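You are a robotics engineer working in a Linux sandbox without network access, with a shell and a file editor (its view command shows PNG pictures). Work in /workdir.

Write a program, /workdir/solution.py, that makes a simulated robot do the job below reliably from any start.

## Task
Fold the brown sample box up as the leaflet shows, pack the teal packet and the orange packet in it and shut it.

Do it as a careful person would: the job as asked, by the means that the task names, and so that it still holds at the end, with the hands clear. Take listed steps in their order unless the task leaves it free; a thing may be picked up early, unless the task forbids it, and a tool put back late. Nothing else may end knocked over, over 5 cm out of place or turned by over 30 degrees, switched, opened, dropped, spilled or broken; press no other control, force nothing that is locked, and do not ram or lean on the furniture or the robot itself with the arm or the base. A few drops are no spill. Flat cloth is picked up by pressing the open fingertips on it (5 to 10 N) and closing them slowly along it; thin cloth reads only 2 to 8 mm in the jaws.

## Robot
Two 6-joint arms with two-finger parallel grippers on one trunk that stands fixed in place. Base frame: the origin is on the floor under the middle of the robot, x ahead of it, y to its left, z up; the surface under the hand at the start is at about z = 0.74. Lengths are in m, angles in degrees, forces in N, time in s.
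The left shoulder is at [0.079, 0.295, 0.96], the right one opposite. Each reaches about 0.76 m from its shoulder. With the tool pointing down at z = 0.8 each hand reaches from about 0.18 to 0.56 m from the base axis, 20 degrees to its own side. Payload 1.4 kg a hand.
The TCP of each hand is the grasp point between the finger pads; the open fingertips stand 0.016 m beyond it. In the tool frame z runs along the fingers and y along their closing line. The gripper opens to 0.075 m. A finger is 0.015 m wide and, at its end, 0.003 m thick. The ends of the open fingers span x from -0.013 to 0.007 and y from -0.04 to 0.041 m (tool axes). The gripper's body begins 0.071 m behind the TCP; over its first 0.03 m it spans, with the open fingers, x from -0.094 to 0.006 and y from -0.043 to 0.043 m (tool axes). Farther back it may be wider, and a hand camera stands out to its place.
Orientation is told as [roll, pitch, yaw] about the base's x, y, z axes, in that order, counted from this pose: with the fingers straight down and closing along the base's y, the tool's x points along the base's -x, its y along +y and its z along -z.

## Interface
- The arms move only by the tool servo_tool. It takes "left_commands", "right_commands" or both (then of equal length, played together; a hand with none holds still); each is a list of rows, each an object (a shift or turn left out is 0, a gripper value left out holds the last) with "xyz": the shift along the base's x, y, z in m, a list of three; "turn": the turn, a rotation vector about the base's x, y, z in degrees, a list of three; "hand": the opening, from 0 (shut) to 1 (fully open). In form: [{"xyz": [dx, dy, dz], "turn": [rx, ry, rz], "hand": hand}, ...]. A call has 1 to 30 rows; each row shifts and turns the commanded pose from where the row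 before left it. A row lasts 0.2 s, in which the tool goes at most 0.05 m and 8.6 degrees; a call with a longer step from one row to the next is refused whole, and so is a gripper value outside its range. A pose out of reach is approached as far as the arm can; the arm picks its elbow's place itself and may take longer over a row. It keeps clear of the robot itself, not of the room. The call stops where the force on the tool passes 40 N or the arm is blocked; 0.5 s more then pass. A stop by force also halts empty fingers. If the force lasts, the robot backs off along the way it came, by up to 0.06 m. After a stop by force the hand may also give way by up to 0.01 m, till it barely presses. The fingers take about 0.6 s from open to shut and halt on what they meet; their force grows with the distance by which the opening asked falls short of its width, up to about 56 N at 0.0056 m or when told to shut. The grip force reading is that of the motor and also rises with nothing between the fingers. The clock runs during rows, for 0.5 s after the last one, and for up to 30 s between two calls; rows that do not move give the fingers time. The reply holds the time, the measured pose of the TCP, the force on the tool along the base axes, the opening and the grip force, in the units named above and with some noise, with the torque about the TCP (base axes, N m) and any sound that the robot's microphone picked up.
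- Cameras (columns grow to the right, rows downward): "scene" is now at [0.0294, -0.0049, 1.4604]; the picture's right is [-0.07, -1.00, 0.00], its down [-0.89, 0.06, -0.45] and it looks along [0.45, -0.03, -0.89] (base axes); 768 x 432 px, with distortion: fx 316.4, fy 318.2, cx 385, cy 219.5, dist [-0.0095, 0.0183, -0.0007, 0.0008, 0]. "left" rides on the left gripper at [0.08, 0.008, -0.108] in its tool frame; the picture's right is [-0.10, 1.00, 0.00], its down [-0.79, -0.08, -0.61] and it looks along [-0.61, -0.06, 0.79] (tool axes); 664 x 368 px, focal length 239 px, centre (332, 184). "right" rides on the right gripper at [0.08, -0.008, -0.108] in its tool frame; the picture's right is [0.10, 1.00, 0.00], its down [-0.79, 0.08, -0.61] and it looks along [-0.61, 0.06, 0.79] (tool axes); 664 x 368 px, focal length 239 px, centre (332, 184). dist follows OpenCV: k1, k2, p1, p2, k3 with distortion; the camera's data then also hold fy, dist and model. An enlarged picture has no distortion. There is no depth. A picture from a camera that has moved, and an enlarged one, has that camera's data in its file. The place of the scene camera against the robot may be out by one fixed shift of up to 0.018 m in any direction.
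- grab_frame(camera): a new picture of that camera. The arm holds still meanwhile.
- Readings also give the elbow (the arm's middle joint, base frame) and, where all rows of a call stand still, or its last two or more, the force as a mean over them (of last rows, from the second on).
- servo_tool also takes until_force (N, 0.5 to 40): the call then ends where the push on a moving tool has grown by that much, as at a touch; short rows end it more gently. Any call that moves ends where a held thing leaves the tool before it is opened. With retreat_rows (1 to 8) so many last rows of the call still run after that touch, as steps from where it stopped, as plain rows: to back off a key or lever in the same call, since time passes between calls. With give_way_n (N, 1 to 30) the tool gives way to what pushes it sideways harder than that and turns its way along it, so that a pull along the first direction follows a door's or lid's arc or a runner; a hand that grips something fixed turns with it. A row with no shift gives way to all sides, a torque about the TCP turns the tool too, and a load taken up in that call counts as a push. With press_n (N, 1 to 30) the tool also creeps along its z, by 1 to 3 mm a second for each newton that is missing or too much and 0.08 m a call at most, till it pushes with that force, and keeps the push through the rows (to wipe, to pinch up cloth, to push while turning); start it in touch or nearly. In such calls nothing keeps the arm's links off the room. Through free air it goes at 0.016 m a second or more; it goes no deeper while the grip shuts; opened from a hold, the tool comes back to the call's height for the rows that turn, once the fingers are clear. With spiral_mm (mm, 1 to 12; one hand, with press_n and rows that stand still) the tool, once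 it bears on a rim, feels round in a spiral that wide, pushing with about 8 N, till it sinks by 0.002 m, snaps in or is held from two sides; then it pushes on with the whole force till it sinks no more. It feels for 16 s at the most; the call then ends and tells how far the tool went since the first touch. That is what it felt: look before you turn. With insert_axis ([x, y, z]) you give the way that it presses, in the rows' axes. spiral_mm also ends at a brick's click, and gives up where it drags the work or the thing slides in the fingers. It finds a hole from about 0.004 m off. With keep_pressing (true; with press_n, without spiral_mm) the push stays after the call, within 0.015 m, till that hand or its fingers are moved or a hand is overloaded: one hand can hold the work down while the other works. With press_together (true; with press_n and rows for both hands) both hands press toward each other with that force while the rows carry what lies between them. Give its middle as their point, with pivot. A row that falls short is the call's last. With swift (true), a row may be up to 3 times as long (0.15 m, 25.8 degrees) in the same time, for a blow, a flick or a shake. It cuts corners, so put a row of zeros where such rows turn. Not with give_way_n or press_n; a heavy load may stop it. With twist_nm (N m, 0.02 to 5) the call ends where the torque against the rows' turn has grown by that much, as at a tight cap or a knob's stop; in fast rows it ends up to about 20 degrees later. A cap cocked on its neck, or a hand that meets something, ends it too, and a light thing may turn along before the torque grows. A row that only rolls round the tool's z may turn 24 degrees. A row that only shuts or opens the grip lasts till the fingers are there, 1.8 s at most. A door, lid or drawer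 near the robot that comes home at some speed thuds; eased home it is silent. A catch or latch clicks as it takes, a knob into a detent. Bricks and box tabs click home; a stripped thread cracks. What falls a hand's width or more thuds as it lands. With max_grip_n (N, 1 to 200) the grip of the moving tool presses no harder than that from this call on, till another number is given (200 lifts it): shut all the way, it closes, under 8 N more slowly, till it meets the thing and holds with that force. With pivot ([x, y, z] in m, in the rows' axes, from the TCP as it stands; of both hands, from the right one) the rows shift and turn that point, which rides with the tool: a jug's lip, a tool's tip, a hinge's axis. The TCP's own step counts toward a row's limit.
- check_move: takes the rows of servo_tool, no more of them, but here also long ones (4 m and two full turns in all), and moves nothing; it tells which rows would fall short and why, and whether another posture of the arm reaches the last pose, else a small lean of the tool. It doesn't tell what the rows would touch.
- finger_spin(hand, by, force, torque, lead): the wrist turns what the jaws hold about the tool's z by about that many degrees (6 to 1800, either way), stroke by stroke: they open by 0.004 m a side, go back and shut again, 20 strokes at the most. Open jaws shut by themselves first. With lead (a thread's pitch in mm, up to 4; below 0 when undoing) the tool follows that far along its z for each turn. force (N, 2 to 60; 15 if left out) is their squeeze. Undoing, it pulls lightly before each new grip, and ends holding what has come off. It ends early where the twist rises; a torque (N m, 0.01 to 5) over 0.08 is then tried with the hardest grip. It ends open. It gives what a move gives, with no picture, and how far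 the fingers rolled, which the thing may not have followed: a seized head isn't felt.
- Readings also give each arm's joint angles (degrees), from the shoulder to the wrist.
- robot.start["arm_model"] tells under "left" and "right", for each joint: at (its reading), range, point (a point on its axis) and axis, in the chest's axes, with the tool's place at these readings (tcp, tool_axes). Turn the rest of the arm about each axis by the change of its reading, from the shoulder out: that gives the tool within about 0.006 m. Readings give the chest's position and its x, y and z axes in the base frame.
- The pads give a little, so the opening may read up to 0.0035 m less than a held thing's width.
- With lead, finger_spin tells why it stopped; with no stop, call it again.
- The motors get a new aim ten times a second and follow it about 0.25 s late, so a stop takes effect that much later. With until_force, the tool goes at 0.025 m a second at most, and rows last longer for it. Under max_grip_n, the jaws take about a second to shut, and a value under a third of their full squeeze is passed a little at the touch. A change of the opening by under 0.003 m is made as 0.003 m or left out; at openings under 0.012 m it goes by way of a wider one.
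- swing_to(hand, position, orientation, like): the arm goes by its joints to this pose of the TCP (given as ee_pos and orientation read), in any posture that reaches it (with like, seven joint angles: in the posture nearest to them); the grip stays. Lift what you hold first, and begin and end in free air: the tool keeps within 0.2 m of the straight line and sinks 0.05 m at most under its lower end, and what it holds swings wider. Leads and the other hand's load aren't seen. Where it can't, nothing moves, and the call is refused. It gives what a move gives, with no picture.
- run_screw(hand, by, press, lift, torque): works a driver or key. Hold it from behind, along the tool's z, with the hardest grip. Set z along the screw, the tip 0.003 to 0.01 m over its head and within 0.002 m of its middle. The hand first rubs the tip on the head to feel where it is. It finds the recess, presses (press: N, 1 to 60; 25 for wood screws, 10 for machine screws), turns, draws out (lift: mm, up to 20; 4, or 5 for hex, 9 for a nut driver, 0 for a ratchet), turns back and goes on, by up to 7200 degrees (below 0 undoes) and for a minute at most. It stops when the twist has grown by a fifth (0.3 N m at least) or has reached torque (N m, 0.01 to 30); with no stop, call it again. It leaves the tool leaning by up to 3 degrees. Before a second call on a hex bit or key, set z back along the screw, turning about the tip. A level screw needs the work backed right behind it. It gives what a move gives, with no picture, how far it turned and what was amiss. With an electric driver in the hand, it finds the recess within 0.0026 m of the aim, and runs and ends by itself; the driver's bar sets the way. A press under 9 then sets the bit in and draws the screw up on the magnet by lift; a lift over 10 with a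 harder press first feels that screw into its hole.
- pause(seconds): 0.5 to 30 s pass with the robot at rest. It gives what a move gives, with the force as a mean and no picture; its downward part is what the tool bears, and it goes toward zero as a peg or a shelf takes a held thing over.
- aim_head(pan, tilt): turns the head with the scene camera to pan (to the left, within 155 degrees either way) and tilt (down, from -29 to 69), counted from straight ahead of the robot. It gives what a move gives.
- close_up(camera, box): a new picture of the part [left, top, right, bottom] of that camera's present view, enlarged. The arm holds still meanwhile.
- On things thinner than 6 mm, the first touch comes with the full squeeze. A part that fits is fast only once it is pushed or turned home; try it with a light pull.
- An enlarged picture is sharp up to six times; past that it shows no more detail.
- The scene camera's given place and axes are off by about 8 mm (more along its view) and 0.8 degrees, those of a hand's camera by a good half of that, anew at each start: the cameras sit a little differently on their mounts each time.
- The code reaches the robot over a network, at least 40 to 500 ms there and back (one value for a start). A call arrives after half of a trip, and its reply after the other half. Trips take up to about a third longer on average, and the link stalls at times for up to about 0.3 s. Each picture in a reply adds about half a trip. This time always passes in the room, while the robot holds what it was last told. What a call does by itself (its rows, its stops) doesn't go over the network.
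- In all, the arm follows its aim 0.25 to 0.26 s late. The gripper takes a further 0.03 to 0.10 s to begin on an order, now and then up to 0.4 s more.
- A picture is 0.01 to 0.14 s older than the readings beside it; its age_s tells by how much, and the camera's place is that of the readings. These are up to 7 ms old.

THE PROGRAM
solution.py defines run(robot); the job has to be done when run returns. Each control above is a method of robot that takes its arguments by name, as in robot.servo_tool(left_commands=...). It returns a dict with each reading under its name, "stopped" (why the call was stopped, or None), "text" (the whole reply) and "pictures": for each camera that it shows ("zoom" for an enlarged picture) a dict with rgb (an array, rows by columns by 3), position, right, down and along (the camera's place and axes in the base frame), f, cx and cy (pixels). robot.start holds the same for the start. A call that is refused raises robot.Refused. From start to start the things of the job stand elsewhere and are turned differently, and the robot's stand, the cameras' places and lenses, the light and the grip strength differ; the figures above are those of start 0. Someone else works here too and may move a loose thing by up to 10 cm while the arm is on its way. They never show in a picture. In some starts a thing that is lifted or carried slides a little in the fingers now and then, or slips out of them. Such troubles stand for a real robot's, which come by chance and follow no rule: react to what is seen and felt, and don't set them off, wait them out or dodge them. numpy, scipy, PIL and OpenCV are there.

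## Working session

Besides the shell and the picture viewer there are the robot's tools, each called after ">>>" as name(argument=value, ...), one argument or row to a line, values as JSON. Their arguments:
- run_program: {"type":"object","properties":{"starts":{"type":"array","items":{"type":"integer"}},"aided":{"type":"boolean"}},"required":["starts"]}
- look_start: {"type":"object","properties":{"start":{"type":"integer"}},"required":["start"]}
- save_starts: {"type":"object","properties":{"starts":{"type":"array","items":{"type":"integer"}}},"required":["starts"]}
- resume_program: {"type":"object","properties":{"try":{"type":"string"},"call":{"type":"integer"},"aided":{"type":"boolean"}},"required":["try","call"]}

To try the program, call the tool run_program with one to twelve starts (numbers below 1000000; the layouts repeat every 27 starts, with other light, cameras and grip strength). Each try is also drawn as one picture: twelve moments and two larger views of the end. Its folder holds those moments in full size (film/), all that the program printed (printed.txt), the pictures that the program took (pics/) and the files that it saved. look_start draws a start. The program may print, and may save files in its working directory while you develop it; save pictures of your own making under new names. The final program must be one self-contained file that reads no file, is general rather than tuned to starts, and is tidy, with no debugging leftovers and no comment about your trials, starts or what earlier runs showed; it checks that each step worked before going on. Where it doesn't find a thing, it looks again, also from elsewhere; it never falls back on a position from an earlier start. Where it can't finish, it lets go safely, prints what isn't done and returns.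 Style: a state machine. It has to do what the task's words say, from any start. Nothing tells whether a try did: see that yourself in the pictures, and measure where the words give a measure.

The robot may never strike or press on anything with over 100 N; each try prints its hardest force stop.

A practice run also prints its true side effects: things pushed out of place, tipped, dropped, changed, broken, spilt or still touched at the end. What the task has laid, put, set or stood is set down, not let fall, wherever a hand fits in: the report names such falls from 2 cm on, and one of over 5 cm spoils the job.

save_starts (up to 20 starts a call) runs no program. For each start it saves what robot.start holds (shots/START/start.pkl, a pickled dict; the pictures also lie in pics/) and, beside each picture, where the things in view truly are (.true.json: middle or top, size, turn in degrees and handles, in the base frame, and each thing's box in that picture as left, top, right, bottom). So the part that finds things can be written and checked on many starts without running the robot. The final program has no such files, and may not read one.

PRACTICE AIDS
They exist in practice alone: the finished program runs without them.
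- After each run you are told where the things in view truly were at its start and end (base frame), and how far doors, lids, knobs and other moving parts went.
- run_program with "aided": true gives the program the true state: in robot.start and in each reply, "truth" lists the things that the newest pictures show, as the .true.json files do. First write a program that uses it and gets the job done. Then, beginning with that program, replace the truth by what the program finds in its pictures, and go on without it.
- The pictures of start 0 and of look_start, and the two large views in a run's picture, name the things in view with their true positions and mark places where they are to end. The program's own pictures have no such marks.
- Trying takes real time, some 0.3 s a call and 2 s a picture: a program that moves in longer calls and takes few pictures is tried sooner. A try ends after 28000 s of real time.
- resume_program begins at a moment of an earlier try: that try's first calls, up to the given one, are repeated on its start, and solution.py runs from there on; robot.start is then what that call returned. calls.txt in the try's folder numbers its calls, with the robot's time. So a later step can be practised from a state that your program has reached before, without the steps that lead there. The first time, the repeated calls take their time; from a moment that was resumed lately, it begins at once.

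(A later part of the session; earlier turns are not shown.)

>>> run_program(
  starts=[1,5,7,4],
  aided=true,
)

```text
start 1: the program ran to its end; ended at 1082 s after 493 calls; force stops 1, the hardest at 40 N; side effects: none; picture: runs/072_start1/film.png
truly, at the start (base frame, m): brown sample box middle [0.345, -0.058, 0.741], turned -70.0 degrees; teal packet middle [0.31, 0.196, 0.749], turned 116.0 degrees; brown sample box inside top [0.346, -0.057, 0.743], turned -70.0 degrees; orange packet middle [0.488, 0.175, 0.749], turned -108.0 degrees; spool of white cord middle [0.4, 0.26, 0.763], turned 180.0 degrees; brown sample box front wall middle [0.264, -0.087, 0.741], turned to -0.0 degrees (shut 90.0, open 0.0); brown sample box right side middle [0.377, -0.148, 0.741], turned to -0.0 degrees (shut 90.0, open 0.0); brown sample box right front ear middle [0.295, -0.177, 0.741], turned to -0.0 degrees (shut 90.0, open 0.0); brown sample box wall top middle [0.238, -0.096, 0.741], turned to -0.0 degrees (shut 90.0, open 0.0); brown sample box inner wall middle [0.213, -0.105, 0.741], turned to 0.0 degrees (shut 90.0, open 0.0); brown sample box back wall middle [0.425, -0.028, 0.741], turned to -0.0 degrees (shut 90.0, open 0.0); brown sample box left side middle [0.312, 0.032, 0.741], turned to -0.0 degrees (shut 90.0, open 0.0); brown sample box left front ear middle [0.23, 0.002, 0.741], turned to -0.0 degrees (shut 90.0, open 0.0); brown sample box right back ear middle [0.457, -0.118, 0.741], turned to 0.0 degrees (shut 90.0, open 0.0); brown sample box left back ear middle [0.392, 0.061, 0.741], turned to 0.0 degrees (shut 90.0, open 0.0); brown sample box left lid wing middle [0.475, 0.079, 0.741], turned to 0.0 degrees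 (shut 90.0, open 0.0)
truly, at the end (base frame, m): brown sample box middle [0.426, -0.104, 0.742], turned -136.0 degrees; teal packet middle [0.31, 0.196, 0.749], turned 116.0 degrees; brown sample box inside top [0.427, -0.105, 0.743], turned -136.0 degrees; orange packet middle [0.488, 0.175, 0.749], turned -108.0 degrees; brown sample box left front ear middle [0.417, -0.031, 0.767], turned to 88.4 degrees (shut 90.0, open 0.0); brown sample box left side middle [0.479, -0.053, 0.766], turned to 86.5 degrees (shut 90.0, open 0.0); brown sample box inner wall middle [0.38, -0.056, 0.792], turned to 66.0 degrees (shut 90.0, open 0.0); brown sample box wall top middle [0.364, -0.039, 0.783], turned to 48.2 degrees (shut 90.0, open 0.0); brown sample box right side middle [0.373, -0.154, 0.766], turned to 85.6 degrees (shut 90.0, open 0.0); brown sample box right back ear middle [0.433, -0.178, 0.767], turned to 89.6 degrees (shut 90.0, open 0.0); brown sample box front wall middle [0.374, -0.049, 0.761], turned to 52.7 degrees (shut 90.0, open 0.0); brown sample box left back ear middle [0.499, -0.112, 0.767], turned to 93.6 degrees (shut 90.0, open 0.0); brown sample box right front ear middle [0.353, -0.091, 0.768], turned to 88.1 degrees (shut 90.0, open 0.0); brown sample box right lid wing middle [0.482, -0.284, 0.742], turned to 1.3 degrees (shut 90.0, open 0.0); brown sample box back wall middle [0.486, -0.165, 0.741], turned to -0.0 degrees (shut 90.0, open 0.0); brown sample box lid middle [0.541, -0.224, 0.742], turned to 0.0 degrees (shut 90.0, open 0.0)
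truly, parts that move: brown sample box front wall turns from 90 (shut) to 0 (open) degrees: -0 at the start, -0.1 to 91.3 on the way, 52.7 at the end; brown sample box right side turns from 90 (shut) to 0 (open) degrees: -0 at the start, -0 to 142.6 on the way, 85.6 at the end; brown sample box right front ear turns from 90 (shut) to 0 (open) degrees: -0 at the start, -12.8 to 148.6 on the way, 88.1 at the end; brown sample box wall top turns from 90 (shut) to 0 (open) degrees: -0 at the start, -0 to 87.7 on the way, 48.2 at the end; brown sample box inner wall turns from 90 (shut) to 0 (open) degrees: 0 at the start, 0 to 111 on the way, 66 at the end; brown sample box back wall turns from 90 (shut) to 0 (open) degrees: -0 at the start, -0.8 to 4.6 on the way, -0 at the end; brown sample box left side turns from 90 (shut) to 0 (open) degrees: -0 at the start, -0 to 144 on the way, 86.5 at the end; brown sample box left front ear turns from 90 (shut) to 0 (open) degrees: -0 at the start, -16.8 to 156.4 on the way, 88.4 at the end
TROUBLE [111] second_side: the left hand has no good grip on the side- ['grasp']
TROUBLE [470] lock_front: a move was cut short (stopped in row 3 (right hand): the force on the tool passed its limit at 40 N (the readings are from after the stop); the comman ['follow', 'drive', 'play']
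TROUBLE [484] turn_ear: there is no place for the carton that suits the next step ['prepare', 'arrange']
TROUBLE [493] turn_ear: there is no place for the carton that suits the next step ['prepare', 'arrange']
END 493 real=1404 survey calibrate first_sidex3 second_side recover second_side square_sidex2 turn_earx4 raise_front lock_front recover turn_ear recover turn_ear | (430,-100) yaw -135.8 be+=86 be-=91 gape 179.9

start 5: the program ran to its end; ended at 1590 s after 727 calls; force stops 0; side effects: none; picture: runs/072_start5/film.png
truly, at the start (base frame, m): brown sample box middle [0.483, -0.129, 0.741], turned -102.0 degrees; teal packet middle [0.351, 0.112, 0.749], turned 103.0 degrees; brown sample box inside top [0.484, -0.13, 0.743], turned -102.0 degrees; orange packet middle [0.535, 0.099, 0.749], turned 63.0 degrees; brown sample box inner wall middle [0.346, -0.099, 0.741], turned to 0.0 degrees (shut 90.0, open 0.0); brown sample box wall top middle [0.372, -0.105, 0.741], turned to -0.0 degrees (shut 90.0, open 0.0); brown sample box front wall middle [0.399, -0.111, 0.741], turned to -0.0 degrees (shut 90.0, open 0.0); brown sample box right front ear middle [0.377, -0.204, 0.741], turned to -0.0 degrees (shut 90.0, open 0.0); brown sample box left front ear middle [0.418, -0.017, 0.741], turned to -0.0 degrees (shut 90.0, open 0.0); brown sample box right side middle [0.462, -0.223, 0.741], turned to -0.0 degrees (shut 90.0, open 0.0); brown sample box left side middle [0.503, -0.036, 0.741], turned to -0.0 degrees (shut 90.0, open 0.0); spool of white cord middle [0.5, 0.21, 0.763], turned 180.0 degrees; brown sample box back wall middle [0.567, -0.148, 0.741], turned to -0.0 degrees (shut 90.0, open 0.0); brown sample box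 right back ear middle [0.546, -0.241, 0.741], turned to 0.0 degrees (shut 90.0, open 0.0); brown sample box left back ear middle [0.586, -0.054, 0.741], turned to 0.0 degrees (shut 90.0, open 0.0); brown sample box lid middle [0.645, -0.165, 0.741], turned to -0.0 degrees (shut 90.0, open 0.0)
truly, at the end (base frame, m): brown sample box middle [0.407, -0.055, 0.741], turned -98.0 degrees; teal packet middle [0.351, 0.112, 0.749], turned 103.0 degrees; brown sample box inside top [0.408, -0.055, 0.743], turned -98.0 degrees; orange packet middle [0.535, 0.099, 0.749], turned 63.0 degrees; brown sample box left side middle [0.417, 0.016, 0.766], turned to 89.7 degrees (shut 90.0, open 0.0); brown sample box right side middle [0.397, -0.125, 0.766], turned to 91.3 degrees (shut 90.0, open 0.0); brown sample box left front ear middle [0.355, -0.005, 0.766], turned to 89.6 degrees (shut 90.0, open 0.0); brown sample box right front ear middle [0.343, -0.088, 0.765], turned to 89.6 degrees (shut 90.0, open 0.0); brown sample box right lid wing middle [0.534, -0.15, 0.817], turned to 56.0 degrees (shut 90.0, open 0.0); brown sample box left back ear middle [0.47, -0.019, 0.766], turned to 92.1 degrees (shut 90.0, open 0.0); brown sample box right back ear middle [0.459, -0.106, 0.765], turned to 89.3 degrees (shut 90.0, open 0.0); brown sample box left lid wing middle [0.552, -0.011, 0.819], turned to 103.5 degrees (shut 90.0, open 0.0); brown sample box wall top middle [0.349, -0.047, 0.79], turned to 80.9 degrees (shut 90.0, open 0.0); spool of white cord middle [0.5, 0.21, 0.763], turned 180.0 degrees; brown sample box inner wall middle [0.353, -0.047, 0.767], turned to 98.2 degrees (shut 90.0, open 0.0); brown sample box front wall middle [0.346, -0.046, 0.766], turned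 to 89.5 degrees (shut 90.0, open 0.0)
truly, parts that move: brown sample box inner wall turns from 90 (shut) to 0 (open) degrees: 0 at the start, 0 to 109.8 on the way, 98.2 at the end; brown sample box wall top turns from 90 (shut) to 0 (open) degrees: -0 at the start, -0 to 98.5 on the way, 80.9 at the end; brown sample box front wall turns from 90 (shut) to 0 (open) degrees: -0 at the start, -0 to 90.9 on the way, 89.5 at the end; brown sample box right front ear turns from 90 (shut) to 0 (open) degrees: -0 at the start, -13.7 to 152.4 on the way, 89.6 at the end; brown sample box left front ear turns from 90 (shut) to 0 (open) degrees: -0 at the start, -16.6 to 155.3 on the way, 89.6 at the end; brown sample box right side turns from 90 (shut) to 0 (open) degrees: -0 at the start, -0 to 143 on the way, 91.3 at the end; brown sample box left side turns from 90 (shut) to 0 (open) degrees: -0 at the start, -0 to 143.9 on the way, 89.7 at the end; brown sample box back wall turns from 90 (shut) to 0 (open) degrees: -0 at the start, -0.8 to 80.9 on the way, 36.9 at the end
TROUBLE [384] lock_front: the inner wall did not fold down []
TROUBLE [698] square_wing: the right arm cannot reach that far ['follow', 'path_through']
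TROUBLE [718] lay_flat: the carton does not look as it should ['grasp', 'take', 'take', 'confirm', 'look']
TROUBLE [727] square_wing: there is no place for the carton that suits the next step ['arrange']
END 727 real=2138 survey calibrate first_sidex2 second_side square_sidex2 turn_earx4 raise_front lock_front recover lock_front raise_back raise_wingx2 square_wing lay_flat square_wing lay_flat square_wing recover lay_flat recover square_wing | (411,-46) yaw -96.8 b=32 l=6 fl=-5 w+=55 w-=104 gape 142.1

start 7: the program ran to its end; ended at 2426 s after 1145 calls; force stops 0; side effects: orange packet is still touched; picture: runs/072_start7/film.png
truly, at the start (base frame, m): brown sample box middle [0.444, -0.117, 0.741], turned -79.0 degrees; teal packet middle [0.347, 0.073, 0.749], turned -172.0 degrees; brown sample box inside top [0.446, -0.117, 0.743], turned -79.0 degrees; orange packet middle [0.627, 0.088, 0.749], turned -152.0 degrees; spool of white cord middle [0.5, 0.21, 0.763], turned 180.0 degrees; brown sample box left side middle [0.426, -0.024, 0.741], turned to -0.0 degrees (shut 90.0, open 0.0); brown sample box left front ear middle [0.34, -0.041, 0.741], turned to -0.0 degrees (shut 90.0, open 0.0); brown sample box left back ear middle [0.509, -0.007, 0.741], turned to 0.0 degrees (shut 90.0, open 0.0); brown sample box left lid wing middle [0.594, -0.001, 0.741], turned to 0.0 degrees (shut 90.0, open 0.0); brown sample box front wall middle [0.36, -0.134, 0.741], turned to -0.0 degrees (shut 90.0, open 0.0); brown sample box right front ear middle [0.378, -0.228, 0.741], turned to -0.0 degrees (shut 90.0, open 0.0); brown sample box wall top middle [0.334, -0.14, 0.741], turned to -0.0 degrees (shut 90.0, open 0.0); brown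 sample box inner wall middle [0.307, -0.145, 0.741], turned to 0.0 degrees (shut 90.0, open 0.0); brown sample box back wall middle [0.529, -0.101, 0.741], turned to -0.0 degrees (shut 90.0, open 0.0); blue shorts middle [0.544, 0.48, 0.773], its own corners (two of the hem, then the upper outer ends) [[0.498, 0.491, 0.741], [0.507, 0.362, 0.741], [0.612, 0.362, 0.746], [0.637, 0.511, 0.742]], the middle of its top edge [0.564, 0.405, 0.741], 18% lying open; brown sample box right side middle [0.463, -0.211, 0.741], turned to -0.0 degrees (shut 90.0, open 0.0)
truly, at the end (base frame, m): brown sample box middle [0.373, -0.038, 0.741], turned -179.0 degrees; teal packet middle [0.344, -0.051, 0.752], turned 180.0 degrees; brown sample box inside top [0.373, -0.039, 0.743], turned -179.0 degrees; orange packet middle [0.524, 0.077, 0.819], turned -151.0 degrees; spool of white cord middle [0.5, 0.21, 0.763], turned 180.0 degrees; brown sample box left side middle [0.444, -0.037, 0.766], turned to 90.6 degrees (shut 90.0, open 0.0); brown sample box wall top middle [0.372, 0.021, 0.79], turned to 80.7 degrees (shut 90.0, open 0.0); brown sample box front wall middle [0.372, 0.024, 0.766], turned to 89.5 degrees (shut 90.0, open 0.0); brown sample box inner wall middle [0.372, 0.017, 0.767], turned to 98.3 degrees (shut 90.0, open 0.0); brown sample box left back ear middle [0.418, -0.095, 0.765], turned to 91.3 degrees (shut 90.0, open 0.0); brown sample box left lid wing middle [0.44, -0.138, 0.831], turned to 96.1 degrees (shut 90.0, open 0.0); brown sample box back wall middle [0.374, -0.119, 0.756], turned to 35.6 degrees (shut 90.0, open 0.0); brown sample box right side middle [0.302, -0.039, 0.766], turned to 90.1 degrees (shut 90.0, open 0.0); brown sample box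 right back ear middle [0.33, -0.097, 0.765], turned to 90.0 degrees (shut 90.0, open 0.0); brown sample box lid middle [0.375, -0.155, 0.824], turned to 37.3 degrees (shut 90.0, open 0.0); brown sample box lid flap middle [0.375, -0.161, 0.893], turned to 52.5 degrees (shut 90.0, open 0.0)
truly, parts that move: brown sample box left side turns from 90 (shut) to 0 (open) degrees: -0 at the start, -0 to 142.5 on the way, 90.6 at the end; brown sample box left front ear turns from 90 (shut) to 0 (open) degrees: -0 at the start, -12.7 to 154 on the way, 89.6 at the end; brown sample box left back ear turns from 90 (shut) to 0 (open) degrees: 0 at the start, -13 to 155 on the way, 91.3 at the end; brown sample box left lid wing turns from 90 (shut) to 0 (open) degrees: 0 at the start, 0 to 167.6 on the way, 96.1 at the end; brown sample box front wall turns from 90 (shut) to 0 (open) degrees: -0 at the start, -0 to 92.2 on the way, 89.5 at the end; brown sample box right front ear turns from 90 (shut) to 0 (open) degrees: -0 at the start, -14.3 to 150.3 on the way, 89.6 at the end; brown sample box wall top turns from 90 (shut) to 0 (open) degrees: -0 at the start, -0 to 98.1 on the way, 80.7 at the end; brown sample box inner wall turns from 90 (shut) to 0 (open) degrees: 0 at the start, 0 to 110.3 on the way, 98.3 at the end
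TROUBLE [423] lock_front: the inner wall did not fold down []
TROUBLE [731] lay_flat: a move was cut short (out of reach) ['let_go', 'withdraw', 'follow', 'drive', 'play']
TROUBLE [1144] pack: the left arm cannot reach that far ['pick_up', 'follow', 'path_through']
TROUBLE [1145] recover: the left arm cannot reach there ['free_hands', 'bring', 'travel']
END 1145 real=2948 survey calibrate first_sidex2 second_side square_sidex2 turn_earx4 raise_front lock_front recover square_side lock_front raise_back raise_wingx2 square_wing lay_flat recover square_wing lay_flat square_wing lay_flat square_wing lay_flat square_wing lay_flat square_wing lay_flat bend_flap bend_lid packx2 draw_near pack recover | (382,-42) yaw 179.3 b=35 l=39 fl=53 w+=99 w-=96 gape 106.0

start 4: the program ran to its end; ended at 511 s after 264 calls; force stops 0; side effects: sample box left side is still touched; picture: runs/072_start4/film.png
truly, at the start (base frame, m): brown sample box middle [0.395, -0.08, 0.741], turned 65.0 degrees; teal packet middle [0.339, 0.148, 0.749], turned -72.0 degrees; brown sample box inside top [0.393, -0.079, 0.743], turned 65.0 degrees; orange packet middle [0.447, 0.124, 0.749], turned -124.0 degrees; brown sample box left back ear middle [0.277, -0.13, 0.741], turned to 0.0 degrees (shut 90.0, open 0.0); brown sample box left side middle [0.354, -0.167, 0.741], turned to -0.0 degrees (shut 90.0, open 0.0); brown sample box back wall middle [0.317, -0.044, 0.741], turned to -0.0 degrees (shut 90.0, open 0.0); brown sample box left lid wing middle [0.206, -0.085, 0.741], turned to 0.0 degrees (shut 90.0, open 0.0); brown sample box lid middle [0.244, -0.01, 0.741], turned to -0.0 degrees (shut 90.0, open 0.0); brown sample box left front ear middle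 [0.433, -0.204, 0.741], turned to -0.0 degrees (shut 90.0, open 0.0); brown sample box front wall middle [0.472, -0.116, 0.741], turned to -0.0 degrees (shut 90.0, open 0.0); brown sample box right back ear middle [0.358, 0.043, 0.741], turned to 0.0 degrees (shut 90.0, open 0.0); brown sample box right side middle [0.435, 0.007, 0.741], turned to -0.0 degrees (shut 90.0, open 0.0); brown sample box wall top middle [0.497, -0.128, 0.741], turned to -0.0 degrees (shut 90.0, open 0.0); brown sample box right lid wing middle [0.277, 0.068, 0.741], turned to 0.0 degrees (shut 90.0, open 0.0); brown sample box lid flap middle [0.175, 0.023, 0.741], turned to -0.0 degrees (shut 90.0, open 0.0)
truly, at the end (base frame, m): brown sample box middle [0.408, -0.153, 0.808], turned -132.0 degrees; teal packet middle [0.339, 0.148, 0.749], turned -72.0 degrees; brown sample box inside top [0.409, -0.154, 0.809], turned -132.0 degrees; orange packet middle [0.447, 0.124, 0.749], turned -124.0 degrees; brown sample box left side middle [0.466, -0.097, 0.841], turned to 59.7 degrees (shut 90.0, open 0.0); brown sample box left front ear middle [0.403, -0.043, 0.867], turned to -6.2 degrees (shut 90.0, open 0.0); brown sample box left back ear middle [0.53, -0.145, 0.813], turned to -6.6 degrees (shut 90.0, open 0.0); brown sample box front wall middle [0.344, -0.102, 0.836], turned to 0.1 degrees (shut 90.0, open 0.0); brown sample box back wall middle [0.471, -0.203, 0.781], turned to -0.3 degrees (shut 90.0, open 0.0); brown sample box wall top middle [0.324, -0.086, 0.844], turned to 0.1 degrees (shut 90.0, open 0.0); brown sample box inner wall middle [0.304, -0.07, 0.853], turned to 0.0 degrees (shut 90.0, open 0.0); brown sample box right side middle [0.345, -0.223, 0.794],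 turned to 0.9 degrees (shut 90.0, open 0.0); brown sample box right back ear middle [0.409, -0.274, 0.767], turned to 0.9 degrees (shut 90.0, open 0.0); brown sample box left lid wing middle [0.589, -0.19, 0.768], turned to 0.0 degrees (shut 90.0, open 0.0); brown sample box lid middle [0.531, -0.251, 0.756], turned to 0.4 degrees (shut 90.0, open 0.0); brown sample box right front ear middle [0.281, -0.172, 0.822], turned to 0.2 degrees (shut 90.0, open 0.0)
truly, parts that move: brown sample box left back ear turns from 90 (shut) to 0 (open) degrees: 0 at the start, -17.4 to 0 on the way, -6.6 at the end; brown sample box left side turns from 90 (shut) to 0 (open) degrees: -0 at the start, -0 to 144.1 on the way, 59.7 at the end; brown sample box back wall turns from 90 (shut) to 0 (open) degrees: -0 at the start, -0.4 to 0.9 on the way, -0.3 at the end; brown sample box left lid wing turns from 90 (shut) to 0 (open) degrees: 0 at the start, 0 to 0 on the way, 0 at the end; brown sample box lid turns from 90 (shut) to 0 (open) degrees: -0 at the start, -0.1 to 0.7 on the way, 0.4 at the end; brown sample box left front ear turns from 90 (shut) to 0 (open) degrees: -0 at the start, -17.1 to 0.5 on the way, -6.2 at the end; brown sample box front wall turns from 90 (shut) to 0 (open) degrees: -0 at the start, -0 to 0.2 on the way, 0.1 at the end; brown sample box right back ear turns from 90 (shut) to 0 (open) degrees: 0 at the start, 0 to 1 on the way, 0.9 at the end
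TROUBLE [114] square_side: the left hand has no good grip on the side- ['prepare', 'arrange', 'carry', 'carry', 'grasp']
TROUBLE [204] second_side: the right hand has no good grip on the side+ ['grasp']
TROUBLE [234] second_side: the right hand has no good grip on the side+ ['grasp']
TROUBLE [264] second_side: the right hand has no good grip on the side+ ['grasp']
END 264 real=543 survey calibrate first_sidex3 second_side square_side recover second_side square_side second_side recover second_side recover second_side | (400,-163) yaw -133.8 tilt 21 s-=61 fe-=-7 be-=-8 f=2 i=-2 gape 180.1
```

```bash
cd /workdir; cut -c1-190 runs/072_start1/log.txt
```

```text
=== 6 t=5 real=8 calibrate (345,-58) yaw -70.0 
  cal 19 L [ 1.4 -1.1  2.2 -1.8 -1.5 -0.2] [ 3.8 -0.6  9.6] R [ 0.8 -0.1  0.5 -2.  -1.4 -0.4] [ 0.   0.  -1.2] head [13.6 -2.   6.8] miss [1.2 2.5 4.7 2.6 2.8 2.8 2.8 3.1 4.4 2.7 2.1 2.4 1.5
 [49] blank (348,-56) yaw -69.4  | T (345,-58) yaw -70.0 
=== 49 t=103 real=94 first_side (345,-58) yaw -70.0 
 [63] look m=0.47/534 moved 8,1 err 4.1 2.1 0.6 r[0,1,1]
=== 63 t=127 real=117 first_side (378,-119) yaw -70.6 
 [74] look m=0.46/534 moved 6,0 err 3.8 2.0 0.5 r[0,1,0]
=== 74 t=144 real=133 first_side (387,-135) yaw -70.3 
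 [74] pinch right side+ (23, 35, -20, 1)
 [79] look m=0.46/447 moved 0,0 err 3.9 2.0 0.5 r[2,0,1]
   ?? settle right left 2.8mm 0.4deg [ 0.1 -0.2  0.4  0.3 -0.  -0.2]
 [96] look m=0.46/466 moved 6,0 err 4.1 2.2 0.7 s+=50/51 r[-1,,3,,0]
=== 96 t=176 real=173 second_side (392,-103) yaw -70.7 s+=51
 [96] pinch right side+ (23, 0, -15, 1)
 [101] look m=0.51/454 moved 0,0 err 4.1 2.1 0.7 r[1,0,1]
 [111] look m=0.44/524 moved 8,7 err 2.1 2.5 0.6 l[-1,,1,,3] r[-1,,1,,1]
TROUBLE [111] second_side: the left hand has no good grip on the side- ['grasp']
     l err [0.3 0.4 0.6] [-0.   0.1 -0.2] w 0.0752 F [0.4, 0.8, 1.8]
     r err [-0.2  0.4 -1.3] [ 0.1 -0.2  0.5] w 0.002 F [-7.9, -0.9, 0.8]
second_side: the left hand has no good grip on the side-
=== 111 t=199 real=200 recover (402,-99) yaw -68.2 tilt 18 s+=43 b=2 l=2
 [124] look m=0.46/658 moved 0,0 err 4.0 1.9 0.7 l[0,0,0] r[1,0,0]
=== 124 t=228 real=228 second_side (401,-98) yaw -68.7 s+=45
 [124] carry to [ 0.42  -0.148] -80
 [124] pinch right side+ (23, 25, 0, 1)
 [128] look m=0.48/651 moved 0,0 err 4.0 1.8 0.7 l[0,0,0] r[,3,-1,,1]
 [141] look m=0.47/663 moved 7,0 err 4.2 1.9 0.7 l[0,0,0] r[-1,,3,,0]
 [141] pinch right side+ (23, 0, -30, 1)
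 [145] look m=0.46/637 moved 0,0 err 4.1 1.8 0.7 l[0,0,1] r[2,0,1]
 [156] look m=0.45/554 moved 6,6 err 2.3 2.8 0.6 l[-1,,2,,1] r[-2,,1,,1]
 [156] pinch left side- (23, 20, 30, -1)
 [160] look m=0.46/497 moved 1,1 err 2.2 2.8 0.8 l[-1,,0,,0] r[1,1,2]
 [176] look m=0.41/477 moved 12,0 err 4.8 2.3 0.6 s-=49/50 l[,0,,1,-2] r[1,2,1]
=== 176 t=311 real=330 square_side (420,-165) yaw -78.6 s+=47 s-=50
 [176] pinch right side+ (23, 0, -10, 1)
 [182] look m=0.49/473 moved 0,0 err 4.7 2.0 0.6 r[,2,-1,,1]
 [192] held 60 (423,-164) yaw -77.5 s+=143 fe+=-13 be+=-13 s-=50
 [199] look m=0.44/393 moved 3,1 err 4.4 2.4 0.7 s+=84/85 r[-2,,1,,0]
=== 199 t=410 real=452 square_side (420,-163) yaw -77.8 s+=85 s-=50
 [199] pinch right side- (28, 0, 20, -1)
 [204] look m=0.50/186 moved 1,0 err 5.0 3.0 0.5 r[1,1,0]
 [212] held 60 (423,-158) yaw -78.3 s+=85 s-=144 fe-=-17 be-=-17
 [219] look m=0.47/345 moved 2,0 err 4.2 2.7 0.8 s-=87/86 fe-=-2/-6 r[-2,-1,,0]
=== 219 t=498 real=577 turn_ear (420,-161) yaw -78.4 s+=85 s-=86 fe-=-6 be-=-6
 [219] carry to [ 0.42  -0.148] -120
 [219] pinch right side+ (23, 0, 0, 1)
 [224] look m=0.49/439 moved 1,0 err 4.6 2.2 0.9 r[,1,-1,,1]
   ?? settle right left 2.9mm 0.5deg [ 0.1  0.  -0.4 -0.   0.   0.5]
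 [237] look m=0.51/386 moved 5,0 err 4.4 2.8 0.7 r[-1,,1,,0]
 [237] pinch right back ear+ (45, 6, -90, 1)
 [242] look m=0.51/361 moved 0,0 err 4.2 2.4 0.7 r[0,2,2]
 [249] held 15 (406,-147) yaw -119.3 tilt 1 s+=92 be+=150 s-=86 fe-=-6 be-=-6
 [256] look m=0.52/432 moved 7,4 err 3.6 2.3 0.9 be+=92/90 r[,0,,1,-1]
=== 256 t=569 real=682 turn_ear (412,-148) yaw -116.8 s+=85 be+=90 s-=86 fe-=-6 be-=-6
 [256] pinch right front ear- (45, 6, -60, -1)
 [261] look m=0.50/254 moved 0,0 err 3.5 2.5 0.9 r[-2,-1,-2]
   ?? settle right left 2.6mm 0.5deg [ 0.3 -0.1  0.1 -0.4  0.  -0.1]
 [272] held 15 (420,-143) yaw -120.7 tilt 2 s+=85 be+=90 s-=92 fe-=156 be-=-6 b=2
 [279] look m=0.55/308 moved 5,0 err 4.5 2.3 0.5 fe-=95/94 r[2,2,2]
=== 279 t=624 real=753 turn_ear (415,-147) yaw -116.1 s+=85 be+=90 s-=86 fe-=94 be-=-6
 [279] carry to [ 0.42  -0.148] -135
 [279] pinch right side+ (23, 0, 0, 1)
 [284] look m=0.50/405 moved 0,0 err 4.6 2.0 0.4 r[0,1,2]
 [298] look m=0.50/391 moved 1,0 err 4.7 2.3 0.8 r[,0,,0,-1]
 [298] pinch right front ear+ (45, -6, 90, -1)
 [303] look m=0.50/191 moved 1,0 err 4.3 2.9 0.8 r[1,2,0]
 [317] held 15 (427,-159) yaw -139.5 tilt 1 s+=88 fe+=149 be+=90 s-=86 fe-=94 be-=-6
 [324] look m=0.52/374 moved 6,2 err 4.8 2.6 0.7 fe+=88/89 r[-1,,0,,0]
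=== 324 t=707 real=848 turn_ear (420,-155) yaw -137.8 s+=86 fe+=89 be+=90 s-=86 fe-=94 be-=-6
 [324] carry to [ 0.42  -0.148] -165
 [324] pinch right side+ (23, 0, 0, 1)
 [329] look m=0.50/383 moved 0,0 err 5.0 2.2 0.7 r[0,1,1]
   ?? settle right left 3.2mm 0.4deg [-0.1 -0.1 -0.4  0.1  0.1 -0. ]
 [342] look m=0.51/393 moved 6,0 err 4.8 2.5 0.7 r[-2,,0,,1]
 [342] pinch right back ear- (45, -6, 75, 1)
 [348] look m=0.54/450 moved 0,0 err 5.0 2.8 0.6 r[1,2,0]
 [358] held 15 (427,-147) yaw -160.7 tilt 2 s+=86 fe+=89 be+=90 s-=92 fe-=94 be-=157 f=2
 [365] look m=0.52/438 moved 4,2 err 5.1 2.6 0.8 be-=94/94 r[-1,-3,,0]
=== 365 t=786 real=947 raise_front (425,-147) yaw -163.6 s+=86 fe+=89 be+=90 s-=87 fe-=94 be-=94
 [365] pinch right side+ (23, 25, 45, -1)
 [370] look m=0.60/339 moved 0,0 err 5.0 2.5 0.8 w+=-2/1 r[3,0,1]
 [377] held 10 (410,-89) yaw -163.7 tilt 89 s+=84 fe+=89 be+=90 s-=86 fe-=92 be-=94 f=89
 [383] look m=0.63/366 moved 4,0 err 4.7 2.8 0.5 f=48/49 r[-1,,1,,0]
=== 383 t=830 real=1004 lock_front (425,-143) yaw -163.1 s+=85 fe+=88 be+=90 s-=86 fe-=92 be-=94 f=49
 [383] carry to [ 0.42  -0.108] -135
 [383] pinch right side+ (23, 0, 0, 1)
 [389] look m=0.55/383 moved 0,0 err 4.7 2.4 0.6 r[-1,,1,,1]
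 [402] look m=0.56/387 moved 7,1 err 4.3 1.9 0.6 r[,1,-2,-1]
 [408] look m=0.53/533 moved 0,0 err 4.3 2.2 0.5 l[,2,,0,-1] r[1,1,1]
   ?? settle left left 3.4mm 0.6deg [-0.1  0.   0.5  0.   0.  -0.3]
 [439] insist [0. 0. 3.] lead 20 (423,-108) yaw -136.7 s+=87 fe+=89 be+=90 s-=87 fe-=89 be-=94 f=86 t=70 i=60
 [442] insist [2. 1. 3.] lead 8 (423,-108) yaw -136.4 s+=88 fe+=92 be+=90 s-=88 fe-=92 be-=94 f=89 t=78 i=64
   !! 443 servo_tool ['stopped in row 2 (left hand): the held thing left the tool; the comman']
 [445] insist [2. 0. 4.] lead 0 (423,-108) yaw -136.3 s+=89 fe+=92 be+=90 s-=89 fe-=92 be-=94 f=90 t=88 i=68
 [452] look m=0.51/302 moved 2,0 err 4.6 2.3 0.5 l[-2,,3,-1] r[,1,-1,-2]
   !! 469 servo_tool ['stopped in row 3 (right hand): the force on the tool passed its limit ']
TROUBLE [470] lock_front: a move was cut short (stopped in row 3 (right hand): the force on the tool passed its limit at 40 N (the readings are from after the stop); the comman ['follow', 'd
     l err [3.6 4.7 7.3] [-0.3  0.   0.5] w 0.0088 F [-5.8, 7.4, 1.6]
     r err [0. 0. 0.] [0. 0. 0.] w 0.0 F [0.6, -1.8, 3.6]
lock_front: a move was cut short (stopped in row 3 (right hand): the force on the tool passed its limit at 40 N (the readings are from after the stop); the commanded pose is now the measured
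=== 470 t=996 real=1249 recover (430,-104) yaw -135.4 be+=90 be-=94
 [484] look m=0.39/760 moved 7,1 err 3.1 4.1 0.4 fe+=66/88 be+=84/90 fe-=66/88 be-=89/94 f=120/53 t=73/48 i=110/66 l[,0,,4,-2] r[,4,-2,-5]
=== 484 t=1027 real=1284 turn_ear (426,-104) yaw -136.2 s+=86 fe+=88 be+=90 s-=86 fe-=88 be-=94 f=53 t=48 i=66
TROUBLE [484] turn_ear: there is no place for the carton that suits the next step ['prepare', 'arrange']
     l err [-3.  -0.5 -2.6] [ 0.2 -0.1  0.1] w 0.0752 F [0.5, 1.7, 2.7]
     r err [-2.5  0.5  1. ] [-0.9 -0.6 -0.1] w 0.0752 F [-8.0, 2.8, 0.7]
turn_ear: there is no place for the carton that suits the next step
=== 484 t=1027 real=1331 recover (426,-104) yaw -136.2 s+=86 fe+=88 be+=90 s-=86 fe-=88 be-=94 f=53 t=48 i=66
 [493] look m=0.42/772 moved 4,0 err 3.9 3.4 0.5 fe+=60/88 be+=86/90 fe-=60/88 f=116/53 t=101/48 i=119/66 l[,0,,0,-2] r[,3,-1,-2]
=== 493 t=1081 real=1366 turn_ear (426,-104) yaw -136.2 s+=86 fe+=88 be+=90 s-=86 fe-=88 be-=94 f=53 t=48 i=66
TROUBLE [493] turn_ear: there is no place for the carton that suits the next step ['prepare', 'arrange']
     l err [-2.9 -0.2  3.2] [-0.1  0.  -0.2] w 0.0752 F [1.1, 0.0, 2.1]
     r err [-2.2 -1.3 -1. ] [-0.9  0.1 -0.2] w 0.0752 F [2.0, -4.5, 0.8]
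turn_ear: there is no place for the carton that suits the next step
=== 493 t=1081 real=1404 recover (426,-104) yaw -136.2 s+=86 fe+=88 be+=90 s-=86 fe-=88 be-=94 f=53 t=48 i=66
END 493 real=1404 survey calibrate first_sidex3 second_side recover second_side square_sidex2 turn_earx4 raise_front lock_front recover turn_ear recover turn_ear | (430,-100) yaw -135.8 be+=
```

```bash
cd /workdir; sed -n '/raise_front/,$p' runs/072_start5/log.txt | cut -c1-170
```

```text
=== 310 t=689 real=850 raise_front (418,-159) yaw -166.7 s+=86 fe+=91 be+=90 s-=86 fe-=93 be-=94
 [310] pinch right side+ (23, 0, 45, -1)
 [315] look m=0.55/366 moved 0,0 err 7.1 9.9 1.6 r[2,0,0]
 [321] held 10 (405,-101) yaw -168.4 tilt 87 s+=84 fe+=90 be+=90 s-=86 fe-=92 be-=93 f=87
 [327] look m=0.57/392 moved 2,0 err 7.0 9.6 1.4 f=48/49 r[0,0,0]
=== 327 t=730 real=906 lock_front (419,-157) yaw -166.7 s+=85 fe+=90 be+=90 s-=86 fe-=92 be-=93 f=49
 [327] carry to [ 0.42  -0.149] 165
 [327] pinch right side+ (23, 0, 0, -1)
 [332] look m=0.55/323 moved 0,0 err 6.7 9.8 1.3 s+=92/85 r[,1,,1,-1]
 [345] look m=0.55/287 moved 2,0 err 6.5 10.1 1.3 r[,0,-2,,1]
 [351] look m=0.52/667 moved 0,0 err 6.5 10.0 1.3 l[2,1,0] r[1,1,0]
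 [375] insist [0. 3. 3.] lead 33 (415,-159) yaw 163.7 s+=91 fe+=94 be+=90 s-=91 fe-=94 be-=93 f=91 t=98 i=20
   !! 376 servo_tool ['stopped in row 2 (left hand): the held thing left the tool; the comman']
 [380] insist [-1.  0.  4.] lead 14 (416,-160) yaw 163.5 s+=91 fe+=92 be+=90 s-=91 fe-=92 be-=93 f=91 t=98 i=38
 [383] insist [-4. -1.  4.] lead 12 (416,-160) yaw 163.2 s+=91 fe+=91 be+=90 s-=91 fe-=92 be-=93 f=91 t=98 i=54
TROUBLE [384] lock_front: the inner wall did not fold down []
     l err [ 3.2  0.6 15.6] [ 0.2 -1.2 -0.1] w 0.0207 F [-3.9, 5.0, 8.9]
     r err [-2.1 -0.8 10.9] [-0.   0.5  0.1] w 0.0 F [-1.1, 0.2, 9.0]
lock_front: the inner wall did not fold down
=== 384 t=828 real=1032 recover (416,-160) yaw 163.2 s+=91 fe+=92 be+=90 s-=91 fe-=92 be-=93 f=91 t=92 i=67
 [398] look m=0.51/745 moved 1,0 err 7.5 10.2 1.1 fe+=96/90 fe-=97/90 f=94/90 t=92/78 i=97/101 l[,0,-4,,0] r[,1,-1,-2]
=== 398 t=858 real=1065 lock_front (413,-173) yaw 164.2 be+=90 be-=93
 [403] look m=0.48/566 moved 0,0 err 7.4 9.9 1.2 fe+=98/90 fe-=97/90 f=93/90 t=89/78 i=94/101 l[,1,,1,-1] r[2,1,0]
 [414] insist [-1.  0.  1.] lead 4 (413,-173) yaw 164.2 be+=90 be-=93
   !! 415 servo_tool ['heard: click, click']
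 [416] insist [ 0. -0. -0.] lead 0 (413,-173) yaw 164.2 be+=90 be-=93
 [418] insist [-0. -0.  1.] lead 0 (413,-173) yaw 164.2 be+=90 be-=93
 [420] insist [-1. -1.  4.] lead 0 (413,-173) yaw 164.2 be+=90 be-=93
 [427] look m=0.58/335 moved 1,0 err 7.4 10.1 1.6 t=69/81 i=109/100 l[1,0,1] r[,0,-1,,0]
 [437] look m=0.56/411 moved 3,4 err 7.3 10.6 1.4 l[,0,,2,-1] r[-3,,2,,1]
=== 437 t=917 real=1150 raise_back (411,-176) yaw 159.6 be+=90 be-=93
 [437] carry to [ 0.38  -0.189] -150
 [437] pinch right side+ (23, 0, 0, -1)
 [442] look m=0.54/276 moved 1,0 err 7.4 9.9 1.4 r[,1,-1,,0]
 [457] look m=0.54/253 moved 5,1 err 8.5 8.3 1.5 r[1,1,0]
 [457] pinch right side+ (23, -25, -45, 1)
 [463] look m=0.53/146 moved 1,0 err 7.7 9.2 1.7 r[,2,,1,-1]
 [470] held 10 (413,-248) yaw -153.9 tilt 87 b=81
 [476] look m=0.48/176 moved 2,0 err 6.8 10.2 1.6 b=36/38 r[-1,,1,,0]
=== 476 t=1024 real=1296 raise_wing (379,-197) yaw -151.3 b=38
 [476] pinch right wing+ (22, -20, 30, 1)
 [481] look m=0.46/365 moved 1,0 err 7.9 9.8 1.3 r[,0,-1,,0]
 [497] look m=0.45/359 moved 3,1 err 8.4 9.4 1.3 w+=54/56 r[-1,,3,-2]
=== 497 t=1059 real=1339 raise_wing (376,-194) yaw -150.7 b=37 w+=56
 [497] carry to [ 0.38  -0.149] -30
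 [497] pinch right side+ (23, 0, 0, 1)
 [502] look m=0.45/313 moved 1,0 err 8.6 8.7 1.4 r[2,0,0]
 [516] look m=0.52/435 moved 3,1 err 6.7 8.9 1.5 r[-1,-1,-1]
 [516] pinch left wing- (22, 20, -45, -1)
 [521] look m=0.52/484 moved 0,0 err 6.6 8.9 1.5 l[,2,-1,,2] r[0,2,1]
 [535] look m=0.54/427 moved 5,1 err 6.4 9.3 1.3 w-=56/55 l[-1,,0,-3] r[0,0,1]
=== 535 t=1123 real=1417 square_wing (381,-163) yaw -30.8 b=35 w+=56 w-=55
 [535] carry to [ 0.38  -0.149] -75
 [535] pinch right side+ (23, 0, 0, 1)
 [539] look m=0.53/566 moved 0,0 err 6.8 9.0 1.4 l[,1,-1,,2] r[,0,-2,,0]
 [550] look m=0.48/556 moved 3,0 err 6.8 8.7 1.4 l[-1,,0,-2] r[,0,,2,-1]
 [557] look m=0.56/450 moved 3,0 err 7.5 9.1 1.3 l[,2,-2,,2] r[-2,-1,,0]
   ?? settle right left 2.7mm 0.1deg [ 0.1 -0.1  0.7 -0.5  0.   0. ]
 [564] insist [27. -0.  2.] lead 0 (386,-158) yaw -76.1 tilt 36 b=36 w+=94 w-=55
 [565] held 8 (386,-158) yaw -76.1 tilt 36 b=36 w+=94 w-=55
 [571] look m=0.50/595 moved 1,1 err 8.0 9.0 1.6 w+=93/56 l[,0,,0,-2] r[,0,,2,-1]
 [578] look m=0.45/353 moved 2,0 err 9.2 8.9 1.8 TILT 33/36 b=31/36 w+=92/56 l[,3,,0,-2] r[,1,-2,-2]
 [585] insist [-27.   2.   1.] lead 3 (386,-158) yaw -75.7 tilt 36 b=36 w+=56 w-=85
 [586] held 8 (386,-158) yaw -75.7 tilt 36 b=36 w+=56 w-=85
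 [592] look m=0.38/416 moved 2,2 err 11.6 9.1 1.9 TILT 31/36 b=28/36 w+=91/56 w-=57/55 l[,1,,0,-3] r[,1,,0,-1]
=== 592 t=1265 real=1596 lay_flat (385,-158) yaw -75.7 tilt 36 b=36 w+=56 w-=55
 [592] pinch left side- (23, 0, 45, -1)
 [597] look m=0.35/306 moved 6,3 err 16.4 9.3 1.3 TILT 28/36 s-=93/89 b=23/36 w+=92/56 l[,3,-3,-9] r[,6,-2,,2]
   ?? settle left left 3.9mm 0.5deg [-0.1  0.  -0.7  0.2  0.   0. ]
 [611] look m=0.46/352 moved 5,1 err 6.4 7.3 1.8 b=32/36 l=4/-0 w+=89/56 l[0,3,3] r[0,2,0]
=== 611 t=1293 real=1623 square_wing (386,-163) yaw -75.5 b=36 w+=56 w-=55
 [611] carry to [ 0.38  -0.109] -60
 [611] pinch right side+ (23, 0, 0, 1)
 [616] look m=0.48/410 moved 2,0 err 6.9 8.7 1.6 l=4/-0 w+=88/56 r[,0,-1,,0]
 [631] look m=0.50/405 moved 0,0 err 5.8 8.2 1.4 l=4/-0 w+=88/56 r[,1,-1,,0]
 [638] look m=0.48/322 moved 7,0 err 7.7 9.2 1.6 TILT 33/36 b=32/36 fl=-4/1 w+=87/56 l[4,1,1] r[,3,-3,,1]
 [646] insist [-3.  1.  3.] lead 12 (387,-109) yaw -61.7 tilt 36 b=36 w+=56 w-=169
 [647] held 20 (387,-109) yaw -61.9 tilt 36 b=36 w+=56 w-=172
 [653] look m=0.44/416 moved 1,1 err 8.6 9.1 1.4 TILT 32/36 b=32/36 fl=-5/1 w+=84/56 w-=104/104 l[,0,-2,-3] r[-2,,3,-3]
=== 653 t=1408 real=1800 lay_flat (385,-109) yaw -62.4 tilt 36 b=36 w+=56 w-=104
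 [653] pinch left side- (23, 0, 30, -1)
 [658] look m=0.46/315 moved 2,1 err 10.1 9.7 0.5 TILT 32/36 fl=-7/1 w+=76/56 l[,3,-1,-1]
 [672] look m=0.52/309 moved 3,1 err 5.8 8.8 1.3 fl=-5/1 w+=83/56 l[-3,,4,-4] r[-1,,2,-1]
=== 672 t=1435 real=1826 square_wing (378,-114) yaw -62.7 b=36 w+=56 w-=104
 [672] carry to [ 0.38  -0.029] -105
 [672] pinch right side+ (23, 0, 0, 1)
 [677] look m=0.51/404 moved 1,0 err 6.0 8.1 1.2 fl=-6/1 w+=82/56 r[,0,-2,,1]
 [688] look m=0.47/317 moved 5,0 err 4.8 7.9 1.4 fl=-5/1 w+=83/56 r[0,1,0]
 [696] look m=0.48/340 moved 5,0 err 5.9 7.9 1.4 TILT 34/36 b=32/36 w+=77/56 l[,3,-3,,1] r[-1,-4,,0]
TROUBLE [698] square_wing: the right arm cannot reach that far ['follow', 'path_through']
     l err [ 5.4 -3.9 12.9] [-0.9 -2.2  0.6] w 0.0 F [-5.2, 4.4, 5.6]
     r err [ 0.4 -0.9 -0. ] [-0.  -0.1 -0.1] w 0.0 F [-7.1, -0.7, 0.8]
square_wing: the right arm cannot reach that far
=== 698 t=1520 real=1963 recover (388,-47) yaw -106.1 tilt 36 b=36 w+=56 w-=104
 [713] look m=0.40/759 moved 16,11 err -1.2 9.6 1.6 TILT 21/36 b=11/36 l=13/0 fl=-4/1 w+=54/56 l[-2,,4,,1] r[-5,-4,,3]
=== 713 t=1553 real=1995 lay_flat (388,-47) yaw -106.1 tilt 36 b=36 w+=56 w-=104
 [713] pinch left side+ (23, 0, -45, 1)
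 [718] look m=0.26/168 moved 9,9 err -17.3 25.6 2.6 TILT 21/0 s+=86/91 b=15/37 l=16/-0 fl=-4/1 l[11,,2,-3]
TROUBLE [718] lay_flat: the carton does not look as it should ['grasp', 'take', 'take', 'confirm', 'look']
     l err [-0.8  0.3  0.7] [0.1 0.2 0.4] w 0.0339 F [-1.6, 0.1, 2.5]
     r err [ 0.9  0.3 -1.5] [ 0.   0.2 -0. ] w 0.075 F [-0.2, 1.1, -2.0]
lay_flat: the carton does not look as it should
=== 718 t=1569 real=2007 recover (407,-55) yaw -98.0 b=37 w+=56 w-=104
 [727] look m=0.53/721 moved 0,0 err 4.4 9.1 1.3 b=32/37 l=6/-0 fl=-5/1 l[1,0,1] r[-1,-3,,0]
=== 727 t=1589 real=2026 square_wing (407,-55) yaw -98.1 b=37 w+=56 w-=104
TROUBLE [727] square_wing: there is no place for the carton that suits the next step ['arrange']
     l err [-1.3  2.8 -3.1] [ 1.1  0.2 -0.2] w 0.075 F [1.1, 1.2, 1.5]
     r err [-0.1 -0.8 -2.6] [-0.1  0.8 -0.3] w 0.075 F [3.1, -2.0, 3.5]
square_wing: there is no place for the carton that suits the next step
=== 727 t=1589 real=2138 recover (407,-55) yaw -98.1 b=37 w+=56 w-=104
END 727 real=2138 survey calibrate first_sidex2 second_side square_sidex2 turn_earx4 raise_front lock_front recover lock_front raise_back raise_wingx2 square_wing lay_fla
```

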